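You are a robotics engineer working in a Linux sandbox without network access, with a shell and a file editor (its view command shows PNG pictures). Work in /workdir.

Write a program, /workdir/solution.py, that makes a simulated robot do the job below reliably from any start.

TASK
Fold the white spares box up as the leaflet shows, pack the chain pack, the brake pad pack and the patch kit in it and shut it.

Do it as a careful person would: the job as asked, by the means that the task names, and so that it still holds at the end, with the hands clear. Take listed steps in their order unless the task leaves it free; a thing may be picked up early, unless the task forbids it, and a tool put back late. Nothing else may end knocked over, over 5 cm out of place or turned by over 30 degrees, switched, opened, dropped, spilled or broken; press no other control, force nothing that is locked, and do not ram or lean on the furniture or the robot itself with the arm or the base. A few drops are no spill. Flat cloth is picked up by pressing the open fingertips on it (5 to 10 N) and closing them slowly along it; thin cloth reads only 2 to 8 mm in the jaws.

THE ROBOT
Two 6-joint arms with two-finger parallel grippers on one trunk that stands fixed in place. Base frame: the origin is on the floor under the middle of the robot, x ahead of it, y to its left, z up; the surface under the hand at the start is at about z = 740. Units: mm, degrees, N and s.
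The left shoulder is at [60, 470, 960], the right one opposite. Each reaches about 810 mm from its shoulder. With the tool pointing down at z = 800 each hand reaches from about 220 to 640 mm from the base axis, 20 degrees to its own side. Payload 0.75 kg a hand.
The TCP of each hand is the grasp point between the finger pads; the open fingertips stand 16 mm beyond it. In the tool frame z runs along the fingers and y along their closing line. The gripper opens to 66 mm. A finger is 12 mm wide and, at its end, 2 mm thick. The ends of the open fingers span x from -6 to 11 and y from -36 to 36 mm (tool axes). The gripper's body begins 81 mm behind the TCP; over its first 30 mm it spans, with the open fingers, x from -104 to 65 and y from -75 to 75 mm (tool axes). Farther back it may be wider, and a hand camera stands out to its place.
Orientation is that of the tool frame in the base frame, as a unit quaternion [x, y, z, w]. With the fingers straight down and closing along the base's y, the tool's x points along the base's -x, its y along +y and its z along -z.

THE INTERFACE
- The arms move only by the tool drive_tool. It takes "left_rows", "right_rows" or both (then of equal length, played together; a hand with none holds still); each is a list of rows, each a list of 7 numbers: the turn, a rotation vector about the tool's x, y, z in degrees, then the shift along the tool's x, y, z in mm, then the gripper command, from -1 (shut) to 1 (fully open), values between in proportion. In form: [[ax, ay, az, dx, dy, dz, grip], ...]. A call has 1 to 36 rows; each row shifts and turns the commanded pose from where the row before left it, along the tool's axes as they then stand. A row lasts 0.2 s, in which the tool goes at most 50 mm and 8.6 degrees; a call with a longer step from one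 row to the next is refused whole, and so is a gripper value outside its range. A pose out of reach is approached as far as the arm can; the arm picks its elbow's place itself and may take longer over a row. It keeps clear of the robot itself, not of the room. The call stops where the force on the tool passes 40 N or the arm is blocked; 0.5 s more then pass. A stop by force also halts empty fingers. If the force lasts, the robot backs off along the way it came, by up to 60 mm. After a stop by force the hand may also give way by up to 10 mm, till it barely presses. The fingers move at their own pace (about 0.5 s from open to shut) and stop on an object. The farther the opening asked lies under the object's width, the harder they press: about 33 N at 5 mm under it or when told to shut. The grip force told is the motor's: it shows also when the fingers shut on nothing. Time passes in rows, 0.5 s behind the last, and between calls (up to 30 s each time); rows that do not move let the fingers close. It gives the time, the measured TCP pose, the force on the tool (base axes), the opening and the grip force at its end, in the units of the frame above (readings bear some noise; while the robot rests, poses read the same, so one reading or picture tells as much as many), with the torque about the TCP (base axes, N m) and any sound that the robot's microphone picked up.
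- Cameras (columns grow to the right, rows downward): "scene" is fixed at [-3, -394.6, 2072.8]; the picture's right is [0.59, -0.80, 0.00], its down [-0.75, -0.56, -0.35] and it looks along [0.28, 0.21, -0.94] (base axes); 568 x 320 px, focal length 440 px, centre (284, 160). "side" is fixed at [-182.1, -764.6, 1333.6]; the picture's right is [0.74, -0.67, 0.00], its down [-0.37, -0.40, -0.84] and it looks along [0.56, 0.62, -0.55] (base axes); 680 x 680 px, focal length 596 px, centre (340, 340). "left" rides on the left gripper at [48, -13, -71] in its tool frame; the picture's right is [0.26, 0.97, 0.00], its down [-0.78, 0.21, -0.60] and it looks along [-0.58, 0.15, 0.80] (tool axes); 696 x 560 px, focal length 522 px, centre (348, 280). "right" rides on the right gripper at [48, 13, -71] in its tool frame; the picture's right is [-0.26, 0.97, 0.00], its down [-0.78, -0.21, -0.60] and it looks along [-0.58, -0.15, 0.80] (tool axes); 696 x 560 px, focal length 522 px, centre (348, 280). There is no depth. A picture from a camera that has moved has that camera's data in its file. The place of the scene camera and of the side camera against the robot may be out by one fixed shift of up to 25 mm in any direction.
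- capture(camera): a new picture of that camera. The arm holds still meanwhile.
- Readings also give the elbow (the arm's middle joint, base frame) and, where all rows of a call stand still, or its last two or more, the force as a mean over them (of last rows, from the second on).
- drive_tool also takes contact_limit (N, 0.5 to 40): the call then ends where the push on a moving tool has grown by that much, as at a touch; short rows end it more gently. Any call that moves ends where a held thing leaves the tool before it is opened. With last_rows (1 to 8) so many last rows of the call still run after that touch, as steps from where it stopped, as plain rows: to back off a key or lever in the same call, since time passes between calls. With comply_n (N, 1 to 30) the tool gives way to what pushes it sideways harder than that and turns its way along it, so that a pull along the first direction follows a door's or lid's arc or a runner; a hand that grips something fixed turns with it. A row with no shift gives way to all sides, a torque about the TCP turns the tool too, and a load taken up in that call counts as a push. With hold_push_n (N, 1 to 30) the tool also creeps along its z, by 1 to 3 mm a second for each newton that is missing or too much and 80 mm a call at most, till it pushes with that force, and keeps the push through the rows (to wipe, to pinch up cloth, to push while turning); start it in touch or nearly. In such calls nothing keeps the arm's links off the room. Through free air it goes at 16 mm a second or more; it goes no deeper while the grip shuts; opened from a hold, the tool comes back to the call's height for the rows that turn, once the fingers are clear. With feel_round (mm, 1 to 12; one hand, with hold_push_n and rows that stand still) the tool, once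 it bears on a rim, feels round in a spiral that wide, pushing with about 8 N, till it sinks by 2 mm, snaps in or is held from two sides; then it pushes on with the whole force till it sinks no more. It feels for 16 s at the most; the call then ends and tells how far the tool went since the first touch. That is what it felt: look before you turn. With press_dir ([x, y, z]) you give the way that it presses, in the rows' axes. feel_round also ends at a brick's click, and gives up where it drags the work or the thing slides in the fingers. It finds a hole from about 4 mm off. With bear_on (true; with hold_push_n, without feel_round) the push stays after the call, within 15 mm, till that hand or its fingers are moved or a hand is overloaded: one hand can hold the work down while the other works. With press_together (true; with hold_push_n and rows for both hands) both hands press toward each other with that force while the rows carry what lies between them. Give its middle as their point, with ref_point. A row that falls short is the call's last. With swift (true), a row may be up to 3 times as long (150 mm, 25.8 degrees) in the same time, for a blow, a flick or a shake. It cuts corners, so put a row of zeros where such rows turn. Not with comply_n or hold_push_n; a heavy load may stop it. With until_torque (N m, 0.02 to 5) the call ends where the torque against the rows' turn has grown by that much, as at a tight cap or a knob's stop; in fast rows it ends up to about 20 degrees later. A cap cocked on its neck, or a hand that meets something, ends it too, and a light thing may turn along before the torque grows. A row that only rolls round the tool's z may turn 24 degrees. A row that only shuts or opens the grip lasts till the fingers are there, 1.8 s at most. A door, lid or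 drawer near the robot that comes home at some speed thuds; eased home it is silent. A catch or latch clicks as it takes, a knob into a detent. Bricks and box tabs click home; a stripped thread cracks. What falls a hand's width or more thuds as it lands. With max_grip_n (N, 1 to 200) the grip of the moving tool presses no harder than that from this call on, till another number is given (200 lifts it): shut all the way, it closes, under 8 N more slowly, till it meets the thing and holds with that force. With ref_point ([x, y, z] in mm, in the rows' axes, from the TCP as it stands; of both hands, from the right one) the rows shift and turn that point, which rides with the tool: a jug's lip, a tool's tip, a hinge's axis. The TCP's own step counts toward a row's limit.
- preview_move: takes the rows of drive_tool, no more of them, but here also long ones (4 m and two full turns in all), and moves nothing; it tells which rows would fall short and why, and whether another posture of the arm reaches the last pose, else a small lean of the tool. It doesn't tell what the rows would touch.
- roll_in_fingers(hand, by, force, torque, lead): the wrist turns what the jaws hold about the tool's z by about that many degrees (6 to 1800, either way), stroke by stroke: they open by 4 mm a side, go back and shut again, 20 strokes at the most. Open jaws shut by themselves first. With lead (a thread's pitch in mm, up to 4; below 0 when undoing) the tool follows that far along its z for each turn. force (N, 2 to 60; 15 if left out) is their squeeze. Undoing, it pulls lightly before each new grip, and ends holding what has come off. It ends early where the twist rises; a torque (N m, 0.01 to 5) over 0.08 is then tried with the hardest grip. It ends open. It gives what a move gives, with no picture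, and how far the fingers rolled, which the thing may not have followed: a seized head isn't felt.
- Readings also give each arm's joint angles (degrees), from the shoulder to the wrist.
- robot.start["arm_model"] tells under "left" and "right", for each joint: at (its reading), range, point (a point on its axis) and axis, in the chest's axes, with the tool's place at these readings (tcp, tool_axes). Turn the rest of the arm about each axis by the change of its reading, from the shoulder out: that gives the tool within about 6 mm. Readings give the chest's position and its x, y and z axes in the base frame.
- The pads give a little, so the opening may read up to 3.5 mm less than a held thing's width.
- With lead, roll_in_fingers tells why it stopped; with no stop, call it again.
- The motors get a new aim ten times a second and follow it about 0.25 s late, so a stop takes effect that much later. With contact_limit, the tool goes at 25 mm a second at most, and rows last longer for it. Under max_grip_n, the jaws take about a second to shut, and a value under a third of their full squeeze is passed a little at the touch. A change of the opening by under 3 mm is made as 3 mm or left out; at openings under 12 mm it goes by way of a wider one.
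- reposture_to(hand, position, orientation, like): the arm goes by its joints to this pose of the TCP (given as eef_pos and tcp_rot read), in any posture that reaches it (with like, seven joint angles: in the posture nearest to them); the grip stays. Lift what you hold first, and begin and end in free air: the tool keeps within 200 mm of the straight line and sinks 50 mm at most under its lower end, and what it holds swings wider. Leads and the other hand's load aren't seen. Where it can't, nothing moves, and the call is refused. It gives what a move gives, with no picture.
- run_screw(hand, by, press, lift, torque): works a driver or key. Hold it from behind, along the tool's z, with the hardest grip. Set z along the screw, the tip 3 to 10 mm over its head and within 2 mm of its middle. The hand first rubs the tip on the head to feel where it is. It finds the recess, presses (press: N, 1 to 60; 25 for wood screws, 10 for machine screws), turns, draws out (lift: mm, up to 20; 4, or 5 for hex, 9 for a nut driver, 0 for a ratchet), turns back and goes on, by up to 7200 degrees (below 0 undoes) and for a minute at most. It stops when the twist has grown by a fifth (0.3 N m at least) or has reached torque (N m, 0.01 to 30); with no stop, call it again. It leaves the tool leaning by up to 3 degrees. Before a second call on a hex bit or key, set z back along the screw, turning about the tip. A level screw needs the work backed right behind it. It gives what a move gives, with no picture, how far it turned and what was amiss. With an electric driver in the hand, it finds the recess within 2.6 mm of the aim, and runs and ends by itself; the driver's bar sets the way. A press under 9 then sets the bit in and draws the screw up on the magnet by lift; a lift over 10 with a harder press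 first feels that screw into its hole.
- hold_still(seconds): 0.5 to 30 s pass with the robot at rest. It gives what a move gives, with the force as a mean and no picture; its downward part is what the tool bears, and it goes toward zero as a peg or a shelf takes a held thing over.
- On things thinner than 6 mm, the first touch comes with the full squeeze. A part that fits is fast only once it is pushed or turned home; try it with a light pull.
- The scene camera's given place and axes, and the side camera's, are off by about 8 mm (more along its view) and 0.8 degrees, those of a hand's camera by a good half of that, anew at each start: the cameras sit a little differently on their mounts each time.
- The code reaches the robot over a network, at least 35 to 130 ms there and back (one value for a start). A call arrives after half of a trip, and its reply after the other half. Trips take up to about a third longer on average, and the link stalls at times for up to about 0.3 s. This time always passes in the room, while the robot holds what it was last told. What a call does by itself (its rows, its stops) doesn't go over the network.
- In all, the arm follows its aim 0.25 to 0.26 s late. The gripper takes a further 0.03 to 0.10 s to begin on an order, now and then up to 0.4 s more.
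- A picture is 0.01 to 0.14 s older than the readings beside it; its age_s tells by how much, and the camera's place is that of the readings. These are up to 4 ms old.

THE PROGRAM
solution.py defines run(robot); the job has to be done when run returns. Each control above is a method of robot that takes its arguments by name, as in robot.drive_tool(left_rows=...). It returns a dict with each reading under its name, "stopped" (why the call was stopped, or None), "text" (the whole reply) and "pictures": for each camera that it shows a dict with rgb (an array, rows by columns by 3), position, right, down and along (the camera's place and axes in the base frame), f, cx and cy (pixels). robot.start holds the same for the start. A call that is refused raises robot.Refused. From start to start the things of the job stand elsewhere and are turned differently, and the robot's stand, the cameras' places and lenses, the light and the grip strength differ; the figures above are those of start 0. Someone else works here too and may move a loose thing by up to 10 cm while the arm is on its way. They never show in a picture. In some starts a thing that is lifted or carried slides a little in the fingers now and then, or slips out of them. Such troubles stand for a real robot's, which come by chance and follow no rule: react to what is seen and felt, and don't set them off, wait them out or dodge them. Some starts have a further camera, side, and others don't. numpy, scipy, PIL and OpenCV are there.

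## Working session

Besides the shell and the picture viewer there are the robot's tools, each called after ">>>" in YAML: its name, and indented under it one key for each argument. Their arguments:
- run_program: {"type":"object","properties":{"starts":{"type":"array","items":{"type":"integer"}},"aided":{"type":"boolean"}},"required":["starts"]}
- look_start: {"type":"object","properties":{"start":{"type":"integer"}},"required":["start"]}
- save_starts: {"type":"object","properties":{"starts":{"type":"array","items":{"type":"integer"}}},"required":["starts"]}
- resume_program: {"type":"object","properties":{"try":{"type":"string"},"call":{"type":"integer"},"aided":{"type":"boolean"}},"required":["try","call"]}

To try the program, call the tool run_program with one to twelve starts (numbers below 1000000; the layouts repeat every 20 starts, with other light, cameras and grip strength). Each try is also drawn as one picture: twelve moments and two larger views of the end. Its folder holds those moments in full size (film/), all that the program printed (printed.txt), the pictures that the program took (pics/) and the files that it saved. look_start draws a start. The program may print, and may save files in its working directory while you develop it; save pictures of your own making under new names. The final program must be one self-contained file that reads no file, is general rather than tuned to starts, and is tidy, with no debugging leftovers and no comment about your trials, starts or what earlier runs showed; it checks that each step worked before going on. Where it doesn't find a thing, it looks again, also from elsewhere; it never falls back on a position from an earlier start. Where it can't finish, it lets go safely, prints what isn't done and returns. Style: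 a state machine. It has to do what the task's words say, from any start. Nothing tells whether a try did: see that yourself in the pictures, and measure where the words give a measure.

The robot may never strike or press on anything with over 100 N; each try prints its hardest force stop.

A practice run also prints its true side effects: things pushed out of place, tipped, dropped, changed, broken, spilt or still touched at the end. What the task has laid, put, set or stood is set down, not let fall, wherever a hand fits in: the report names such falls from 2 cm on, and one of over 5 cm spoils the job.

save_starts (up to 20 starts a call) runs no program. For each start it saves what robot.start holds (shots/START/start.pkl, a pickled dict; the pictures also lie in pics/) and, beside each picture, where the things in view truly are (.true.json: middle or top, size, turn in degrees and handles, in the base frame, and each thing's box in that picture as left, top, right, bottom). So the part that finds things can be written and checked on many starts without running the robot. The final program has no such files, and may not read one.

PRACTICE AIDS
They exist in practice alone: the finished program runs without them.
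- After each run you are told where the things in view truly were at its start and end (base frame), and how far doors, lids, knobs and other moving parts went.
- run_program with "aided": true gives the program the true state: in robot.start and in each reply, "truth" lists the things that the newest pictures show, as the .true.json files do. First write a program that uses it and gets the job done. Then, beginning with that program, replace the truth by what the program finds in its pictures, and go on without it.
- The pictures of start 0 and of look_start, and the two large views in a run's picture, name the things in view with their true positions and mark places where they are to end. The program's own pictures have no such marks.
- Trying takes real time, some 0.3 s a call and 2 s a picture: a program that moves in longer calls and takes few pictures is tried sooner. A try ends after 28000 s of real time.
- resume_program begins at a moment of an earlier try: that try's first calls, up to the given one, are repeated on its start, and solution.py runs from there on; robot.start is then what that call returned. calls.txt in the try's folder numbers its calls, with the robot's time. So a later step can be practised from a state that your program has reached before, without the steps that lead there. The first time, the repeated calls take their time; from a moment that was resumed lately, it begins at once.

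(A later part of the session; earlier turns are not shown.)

```bash
cd /workdir; ls dev; wc -l dev/*.py
```

```text
a_geom.py
b_vision.py
base0.py
build.sh
c_motion.py
crops.py
d_sight.py
dbg.py
e1.py
e2.py
e3.py
e4.py
e5.py
e6.py
e7.py
e_hinge.py
f_folds.py
fitblank.py
fitfinger.py
kin.py
lib1.py
mont.py
p_arm.py
p_look.py
p_look2.py
replay.py
s1.py
s2.py
scan.py
t_err.py
t_err2.py
t_err3.py
t_kp.py
t_kp2.py
t_kp3.py
t_lag.py
t_lag2.py
t_start.py
util.py
x1.py
x2.py
x3.py
y0.py
y1.py
y2.py
   217 dev/a_geom.py
   292 dev/b_vision.py
    36 dev/base0.py
   223 dev/c_motion.py
     9 dev/crops.py
    98 dev/d_sight.py
    98 dev/dbg.py
    20 dev/e1.py
    22 dev/e2.py
    23 dev/e3.py
    19 dev/e4.py
    23 dev/e5.py
    27 dev/e6.py
    22 dev/e7.py
    97 dev/e_hinge.py
   352 dev/f_folds.py
    79 dev/fitblank.py
    53 dev/fitfinger.py
    32 dev/kin.py
    79 dev/lib1.py
    13 dev/mont.py
    25 dev/p_arm.py
    21 dev/p_look.py
    29 dev/p_look2.py
    26 dev/replay.py
     9 dev/s1.py
    13 dev/s2.py
    33 dev/scan.py
    14 dev/t_err.py
    30 dev/t_err2.py
    23 dev/t_err3.py
    17 dev/t_kp.py
     7 dev/t_kp2.py
    16 dev/t_kp3.py
    21 dev/t_lag.py
    13 dev/t_lag2.py
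    13 dev/t_start.py
    17 dev/util.py
    38 dev/x1.py
    19 dev/x2.py
    33 dev/x3.py
    31 dev/y0.py
    44 dev/y1.py
    89 dev/y2.py
  2415 total
```

```bash
cd /workdir; cat dev/a_geom.py
```

```text
"""Folds a roll-end mailer box from its flat blank, packs three spares in it and shuts it."""
import copy
import re

import cv2
import numpy as np
from scipy.ndimage import map_coordinates
from scipy.spatial.transform import Rotation


# ---------------------------------------------------------------- geometry

def vec(*values):
    return np.array(values, float)


EX, EY, EZ = np.eye(3)
BENCH = 740.0


def unit(v):
    v = np.asarray(v, float)
    return v / np.maximum(np.linalg.norm(v, axis=-1, keepdims=True), 1e-9)


def cos(degrees):
    return np.cos(np.radians(degrees))


def sin(degrees):
    return np.sin(np.radians(degrees))


def wrap(degrees):
    return (degrees + 180) % 360 - 180


def rot(axis, degrees):
    x, y, z = axis
    k = np.array([[0, -z, y], [z, 0, -x], [-y, x, 0]])
    return np.eye(3) + sin(degrees) * k + (1 - cos(degrees)) * k @ k


def from_rotvec(v):
    return rot(unit(v), np.linalg.norm(v))


def to_rotvec(R):
    return Rotation.from_matrix(R).as_rotvec(degrees=True)


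def frame(z, y):
    """The tool's axes for fingers that point along z and close along y."""
    z = unit(z)
    y = unit(np.asarray(y, float) - z * np.dot(y, z))
    return np.column_stack([np.cross(y, z), y, z])


DOWN = frame(-EZ, EY)


# ---------------------------------------------------------------- the arms

HANDS = ("left", "right")
MIRROR = {"left": -1, "right": 1}
SHOULDER = {"left": vec(60, 470, 960), "right": vec(60, -470, 960)}
UPPER_ARM, FOREARM, HAND = vec(59.55, 0, 300), 300.0, 199.75
FLANGE_TO_TOOL = np.array([[0, 0, 1], [0, 1, 0], [-1, 0, 0]], float)
JOINT_MIN, JOINT_MAX = vec(-175, -104, 2, -175, -105, -175), vec(175, 70, 178, 175, 126, 175)
TIP = vec(2.5, 0, 16.6)
FULL_GAP = 66.0


def chain(hand, q):
    """The tool's pose, and a point and the axis of each joint."""
    s = MIRROR[hand]
    waist = rot(EZ, s * q[0])
    upper = waist @ rot(EY, q[1])
    fore = upper @ rot(EY, q[2] - 90)
    rolled = fore @ rot(EX, s * q[3])
    bent = rolled @ rot(EY, q[4])
    elbow = SHOULDER[hand] + upper @ UPPER_ARM
    wrist = elbow + fore[:, 0] * FOREARM
    points = np.array([SHOULDER[hand], SHOULDER[hand], elbow, wrist, wrist, wrist])
    axes = np.array([s * EZ, waist[:, 1], waist[:, 1], s * fore[:, 0], rolled[:, 1], s * bent[:, 0]])
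    return wrist + bent[:, 0] * HAND, bent @ rot(EX, s * q[5]) @ FLANGE_TO_TOOL, points, axes


def joints_for(hand, p, R, near=None):
    """The joint angles for a tool pose, with the wrist turned like `near` if given; None out of reach."""
    s = MIRROR[hand]
    flange = R @ FLANGE_TO_TOOL.T
    d = p - flange[:, 0] * HAND - SHOULDER[hand]
    out, reach, upper = np.hypot(d[0], d[1]), np.linalg.norm(d), np.linalg.norm(UPPER_ARM)
    c = (upper ** 2 + reach ** 2 - FOREARM ** 2) / (2 * upper * reach)
    if abs(c) > 1:
        return None
    rise = np.arctan2(d[2], out) + np.arccos(c)
    waist = np.degrees(np.arctan2(d[1], d[0]))
    shoulder = np.degrees(np.arctan2(UPPER_ARM[2], UPPER_ARM[0]) - rise)
    pitch = -np.degrees(np.arctan2(d[2] - upper * np.sin(rise), out - upper * np.cos(rise)))
    M = (rot(EZ, waist) @ rot(EY, pitch)).T @ flange
    roll, bend, spin = np.degrees([np.arctan2(M[1, 0], -M[2, 0]), np.arccos(np.clip(M[0, 0], -1, 1)),
                                   np.arctan2(M[0, 1], M[0, 2])])
    arm = (s * waist, shoulder, pitch + 90 - shoulder)
    postures = (vec(*arm, s * roll, bend, s * spin), vec(*arm, wrap(s * roll + 180), -bend, wrap(s * spin + 180)))
    q = postures[0] if near is None else min(postures, key=lambda c: abs(wrap(c[3] - near[3])))
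    return q if (q >= JOINT_MIN).all() and (q <= JOINT_MAX).all() else None


def jacobian(hand, q):
    """The TCP's shift (mm) and the tool's turn (degrees) for a degree of each joint."""
    p, _, points, axes = chain(hand, q)
    return np.vstack([np.radians(np.cross(axes, p - points)).T, axes.T])


def cuboid(xs, ys, zs):
    return np.array([(x, y, z) for x in xs for y in ys for z in zs], float)


def gripper_parts(hand, gap):
    """Convex parts of a gripper as corner points in its tool frame."""
    tip = cuboid((-2.3, 7.4), (0, 1.6), (16.6,))
    waist = cuboid((-20, 18), (4.7, 22.5), (-32,))
    heel = cuboid((-25, 28), (6, 28), (-42, -73))
    parts = [(np.vstack(ends) + (0, gap / 2, 0)) * (1, side, 1)
             for side in (-1, 1) for ends in ((tip, waist), (waist, heel))]
    return parts + [cuboid((-26, 22), (-77, 77), (-73, -101)),
                    cuboid((22, 65), MIRROR[hand] * vec(1, 25), (-66, -92)),
                    cuboid((-105, -30), (-25, 25), (-88, -132)),
                    cuboid((-32, 28), (-28, 28), (-101, -225))]


def arm_parts(hand, q):
    """Convex parts of an arm behind its gripper, in the base frame."""
    _, _, points, _ = chain(hand, q)
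    ball = np.vstack([np.eye(3), -np.eye(3), cuboid(*[(-0.6, 0.6)] * 3)])
    foot = SHOULDER[hand] - 120 * EZ
    links = ((foot, points[1], 95), (points[1], points[2], 75), (points[2], points[3], 52))
    return [np.vstack([a + radius * ball, b + radius * ball]) for a, b, radius in links]


# ---------------------------------------------------------------- the box
# Box frame: origin under the middle of the base, u across, v toward the rolled front wall, w up.

CARD = 3.0
HALF_U, HALF_V, WALL, RIM = 96.5, 81.5, 53.3, 6.6
EAR_V, FLAP_V = 78.2, -288.0


def symmetric(half):
    return half + [(-u, v) for u, v in reversed(half)]


def make_panels():
    """name: (parent, a point on its crease, the crease's axis, outline in the flat blank)."""
    panels = {
        "base": (None, (0, 0), EX, symmetric([(96.5, -81.5), (96.5, 81.5)])),
        "front": ("base", (0, 81.5), EX, symmetric([(97.8, 81.5), (97.8, 134.8)])),
        "rim": ("front", (0, 134.8), EX, symmetric([(94.3, 134.8), (94.3, 141.4)])),
        "inner": ("rim", (0, 141.4), EX, symmetric([(94.2, 141.4), (91.4, 193.5), (71, 193.5), (68, 196.4),
                                                    (38, 196.4), (35, 193.5)])),
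        "back": ("base", (0, -81.5), -EX, symmetric([(96.5, -134.5), (96.5, -81.5)])),
        "lid": ("back", (0, -134.5), -EX, symmetric([(92.5, -288), (92.5, -134.5)])),
        "flap": ("lid", (0, -288), -EX, symmetric([(76, -334), (88.2, -288)]))}
    wing = [(92.5, -282.3), (137.7, -264.8), (137.7, -191), (125.5, -168), (114.4, -153), (101.4, -143), (92.5, -140)]
    side = [(96.5, -78.2), (150, -78.2), (150, 78.2), (96.5, 78.2)]
    ear = [(99, 78.2), (148.3, 78.2), (148.3, 118.8), (138.2, 139), (99, 139)]
    for name, s in (("far", 1), ("near", -1)):
        def mirrored(outline, t=1):
            return [(s * u, t * v) for u, v in outline][::s * t]
        panels[name + " side"] = ("base", (s * 96.5, 0), -s * EY, mirrored(side))
        panels[name + " front ear"] = (name + " side", (s * 124, 78.2), EX, mirrored(ear))
        panels[name + " back ear"] = (name + " side", (s * 124, -78.2), -EX, mirrored(ear, -1))
        panels[name + " wing"] = ("lid", (s * 92.5, -211), -s * EY, mirrored(wing))
    return {name: (parent, vec(*point, CARD / 2), axis, np.array(outline, float))
            for name, (parent, point, axis, outline) in panels.items()}


PANELS = make_panels()
CREASES = [name for name in PANELS if name != "base"]
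SLOTS = [np.array([(s * 53.3 + du, v) for du, v in ((-18.2, 73.3), (-18.2, 77.6), (18.2, 77.6), (18.2, 73.3))])
         for s in (-1, 1)]


class Box:
    """The box's pose and the angle of each crease."""
    POSE = ["x", "y", "z", "roll", "pitch", "yaw"]

    def __init__(self, **values):
        self.values = {**dict.fromkeys(self.POSE + CREASES, 0.0), "z": BENCH, **values}
        v = self.values
        self.origin = vec(v["x"], v["y"], v["z"])
        self.R = from_rotvec((v["roll"], v["pitch"], 0)) @ rot(EZ, v["yaw"])
        self.u, self.v = self.R[:, 0], self.R[:, 1]
        self.placed = {"base": (self.R, self.origin)}
        for name in CREASES:
            parent, point, axis, _ = PANELS[name]
            R, t = self.placed[parent]
            turn = rot(axis, v[name])
            self.placed[name] = (R @ turn, R @ (point - turn @ point) + t)

    def __getitem__(self, name):
        return self.values[name]

    def but(self, changes):
        return Box(**{**self.values, **changes})

    def at(self, u, v, w=0.0, panel="base"):
        """Where a point of the flat blank is now."""
        R, t = self.placed[panel]
        return R @ vec(u, v, w) + t

    def crease(self, name):
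        parent, point, axis, _ = PANELS[name]
        R, t = self.placed[parent]
        return R @ point + t, R @ axis
```

```bash
cd /workdir; cat dev/c_motion.py
```

```text
# ---------------------------------------------------------------- moving the arms

STIFFNESS = vec(1.6, 4.6, 3.9, 0.8, 1.1, 0.75)              # N m for a degree of each joint
LAG_BAND = vec(0.3, 0.63, 0.47, 0.18, 0.16, 0.3)            # degrees by which friction holds a joint back
STAND_X, STAND_TOP = 176.0, 848.0                           # the robot's own stand, with a margin
BOARD_Y, PACK_TOP = -15.0, 769.0                            # the packs lie to the left of this
NO_PUSH = np.zeros(3)
GRIPPER_BODY = {hand: np.vstack(gripper_parts(hand, 0)[4:]) for hand in HANDS}


class Setback(Exception):
    """A step went wrong in a way that a new look and a new try may mend."""


class Pose:
    """A gripper pose, given by the place of one fingertip (finger -1 or 1) or of the point between them (0).

    `push` is the force that this point is to exert, `grip` the opening asked for where it isn't `gap`,
    and `pace` the millimetres of a row on the way here.
    """

    def __init__(self, tip, R, gap, finger=0, push=NO_PUSH, grip=None, pace=25.0):
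        lever = R @ (TIP + EY * finger * gap / 2)
        self.tcp, self.R, self.gap, self.pace = tip - lever, R, gap, pace
        self.wrench = np.r_[push, np.cross(lever, push)]
        self.grip = gap if grip is None else grip
        self.sudden = grip is not None

    def tip(self, finger=0):
        return self.tcp + self.R @ (TIP + EY * finger * self.gap / 2)

    def shifted(self, shift, pace=25.0):
        return Pose(self.tip() + shift, self.R, self.gap, grip=self.grip if self.sudden else None, pace=pace)

    def rows_from(self, start):
        turn = np.linalg.norm(to_rotvec(start.R.T @ self.R))
        return max(1, int(np.ceil(max(np.linalg.norm(self.tcp - start.tcp) / self.pace, turn / min(self.pace / 2, 6.5),
                                      np.linalg.norm((self.wrench - start.wrench)[:3]) / 6) - 1e-6)))

    def steps_from(self, start, count):
        turn = to_rotvec(start.R.T @ self.R)
        for t in np.arange(1, count + 1) / count:
            yield (start.tcp + (self.tcp - start.tcp) * t, start.R @ from_rotvec(turn * t),
                   start.wrench + (self.wrench - start.wrench) * t,
                   self.grip if self.sudden or start.sudden else start.grip + (self.grip - start.grip) * t)


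def sag(hand, q):
    """The degrees by which each joint has to be asked for more, for the arm's own weight."""
    p, R, points, axes = chain(hand, q)
    weights = ((points[2], 4.9, 2), (points[3], 3.7, 3), (p - 115 * R[:, 2], 4.9, 6))
    return sum(w * (np.cross(at - points, EZ) * axes).sum(1) * (np.arange(6) < joints)
               for at, w, joints in weights) / 1000 / STIFFNESS


class Arm:
    """One arm: what it reads, where it truly is and what it has been told."""

    def __init__(self, hand, readings):
        self.hand = hand
        self.offset = np.zeros(6)
        self.read(readings)
        self.restart(self.read_pose)

    def read(self, readings):
        hand = self.hand
        self.read_pose = vec(*readings[hand + "_eef_pos"]), Rotation.from_quat(readings[hand + "_tcp_rot"]).as_matrix()
        self.read_q = np.delete(vec(*readings[hand + "_joint angles"]), 2)
        self.gap, self.squeeze = readings[hand + "_finger_gap"], readings[hand + "_grip_force"]
        self.force = vec(*readings[hand + "_wrist_force"])

    def restart(self, told):
        self.told = told
        self.aim, self.lag, self.bias = self.pose(), np.zeros(6), np.zeros(6)

    @property
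    def q(self):
        return self.read_q + self.offset

    def pose(self):
        p, R = chain(self.hand, self.q)[:2]
        return Pose(p + R @ TIP, R, self.gap)

    def recalibrate(self, offset):
        """Takes new joint offsets; the pose last aimed at moves with them, since the arm doesn't."""
        (p0, R0), (p1, R1) = (chain(self.hand, self.read_q + o)[:2] for o in (self.offset, offset))
        self.aim.tcp, self.aim.R = self.aim.tcp + p1 - p0, R1 @ R0.T @ self.aim.R
        self.offset = offset.copy()

    def follow(self, poses, q=None):
        """The joint angles along these poses, or None where the arm can't go through them."""
        path = []
        for start, end in zip(poses[:1] + poses, poses):
            count = 1 + int(np.linalg.norm(to_rotvec(start.R.T @ end.R)) / 6)
            for tcp, R, _, _ in end.steps_from(start, count):
                q = joints_for(self.hand, tcp, R, q)
                if q is None or (path and abs(q - path[-1]).max() > 45):
                    return None
                parts = GRIPPER_BODY[self.hand] @ R.T + tcp
                floor = np.where(parts[:, 0] < STAND_X, STAND_TOP, np.where(parts[:, 1] > BOARD_Y, PACK_TOP + 6, BENCH + 4))
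                if (parts[:, 2] < floor).any():
                    return None
                path.append(q)

    def strain(self, poses):
        """How awkward these poses are: the wrist's travel, its nearness to its limits and the arm's stretch."""
        path = self.follow(poses)
        if path is None:
            return np.inf
        return (abs(np.diff(path[:, 3:], axis=0)).sum() / 3 + 8 * max(0, 15 - abs(path[:, 4]).min())
                + 3 * max(0, abs(path[:, [3, 5]]).max() - 150) + 3 * max(0, 45 - path[:, 2].min()))

    def rows(self, steps):
        """Rows of drive_tool for these steps, allowing for the joints' offsets, friction and give."""
        q, lag, (p, R), rows = self.q, self.lag, self.told, []
        moved = np.zeros(6)
        for tcp, axes, wrench, grip in steps:
            goal = joints_for(self.hand, tcp, axes, q)
            if goal is None:
                raise Setback("a pose is out of reach")
            change = goal - q
            moved = np.where(change * moved > 0, moved, 0) + change
            lag = np.clip(lag + 4 * change, -LAG_BAND, LAG_BAND)
            give = jacobian(self.hand, goal).T @ (wrench * np.repeat((np.degrees(1), 1), 3)) / 1000 / STIFFNESS
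            q = goal
            told_q = goal - self.offset + sag(self.hand, goal) + self.bias + lag + give
            to_p, to_R = chain(self.hand, told_q)[:2]
            turn, shift = to_rotvec(R.T @ to_R), R.T @ (to_p - p)
            turn, shift = (a * min(1, most / max(np.linalg.norm(a), 1e-9)) for a, most in ((turn, 8.5), (shift, 49)))
            rows.append([float(a) for a in (*turn, *shift, np.clip(2 * grip / FULL_GAP - 1, -1, 1))])
            p, R = p + R @ shift, R @ from_rotvec(turn)
        return rows, ((p, R), told_q, lag, moved)

    def settle(self, plan, touching):
        """Notes what was told, and learns from where the arm came to rest in free air."""
        self.told, told_q, self.lag, moved = plan
        if not touching:
            lag = told_q - self.read_q - sag(self.hand, self.q) - self.bias
            surprise = np.where(abs(moved) > 1.0, 0.4 * (lag - self.lag), lag - lag.clip(-LAG_BAND, LAG_BAND))
            bias = np.clip(self.bias + surprise, -1.5, 1.5)
            self.lag, self.bias = np.clip(lag + self.bias - bias, -LAG_BAND, LAG_BAND), bias


class Body:
    """Both arms, and the calls that move them."""

    def __init__(self, robot):
        self.robot = robot
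        self.arms = {hand: Arm(hand, robot.start) for hand in HANDS}
        self.heard = ""

    def note(self, reply):
        for arm in self.arms.values():
            arm.read(reply)
        self.heard += " ".join(line for line in reply["text"].split("\n") if re.search("sound|hear|click|thud|microph", line))

    def dwell(self, seconds):
        self.note(self.robot.hold_still(seconds=seconds))

    def anchor(self, hand):
        """Tells an arm in free air to go where it is, so that its command is known."""
        arm = self.arms[hand]
        p, R = chain(hand, arm.read_q + sag(hand, arm.q))[:2]
        self.note(self.robot.reposture_to(hand=hand, position=p.tolist(), like=np.insert(arm.read_q, 2, 0).tolist(),
                                          orientation=Rotation.from_matrix(R).as_quat().tolist()))
        arm.restart((p, R))

    def play(self, steps, aims, touching, options):
        """Runs the steps in calls of drive_tool. Card that springs out of the fingers ends a call but not the move."""
        while any(steps.values()):
            plans = {hand: self.arms[hand].rows(steps[hand][:36]) for hand in steps}
            reply = self.robot.drive_tool(**{hand + "_rows": rows for hand, (rows, _) in plans.items()}, **options)
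            self.note(reply)
            done = 36
            if reply["stopped"] or "out of reach" in reply["text"]:
                for hand in steps:
                    self.arms[hand].restart(self.arms[hand].read_pose)
                slip = re.search(r"row (\d+).*left the tool", reply["stopped"] or "")
                if not slip or not touching:
                    log(reply["text"][:260]) #dev
                    raise Setback(reply["stopped"] or "a pose is out of reach")
                done = int(slip[1])
                log('(slip)') #dev
            else:
                for hand, (_, plan) in plans.items():
                    self.arms[hand].settle(plan, touching)
            steps = {hand: rest[done:] for hand, rest in steps.items()}
        for hand, aim in aims.items():
            self.arms[hand].aim = copy.copy(aim)

    def together(self, paths, touching=False, **options):
        """Moves the hands straight from pose to pose, in step."""
        steps, aims = {hand: [] for hand in paths}, {hand: self.arms[hand].aim for hand in paths}
        for poses in zip(*paths.values()):
            count = max(pose.rows_from(aims[hand]) for hand, pose in zip(paths, poses))
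            for hand, pose in zip(paths, poses):
                steps[hand] += pose.steps_from(aims[hand], count)
                aims[hand] = pose
        self.play(steps, aims, touching, options)

    def move(self, hand, *poses, **options):
        self.together({hand: poses}, **options)

    def work(self, hand, *poses, **options):
        """Moves in touch with something."""
        self.together({hand: poses}, touching=True, **options)

    def travel(self, hand, pose, height):
        """Goes to a pose by way of a height, turning the joints evenly in between."""
        arm = self.arms[hand]
        start, end = (p.shifted(EZ * max(0, height - p.tip()[2]), 35) for p in (arm.aim, pose))
        q0, q1 = arm.follow([start], arm.q), arm.follow([end])
        if q0 is None or q1 is None:
            raise Setback("a pose is out of reach")
        way = [arm.aim, start]
        for t in np.linspace(0, 1, 2 + int(abs(q1 - q0).max() / 5))[1:]:
            p, R = chain(hand, (q0 + (q1 - q0) * t)[0])[:2]
            tip = p + R @ TIP
            way.append(Pose(np.r_[tip[:2], max(tip[2], height)], R, pose.gap, grip=pose.grip, pace=40))
        self.move(hand, *way[1:], pose)
```

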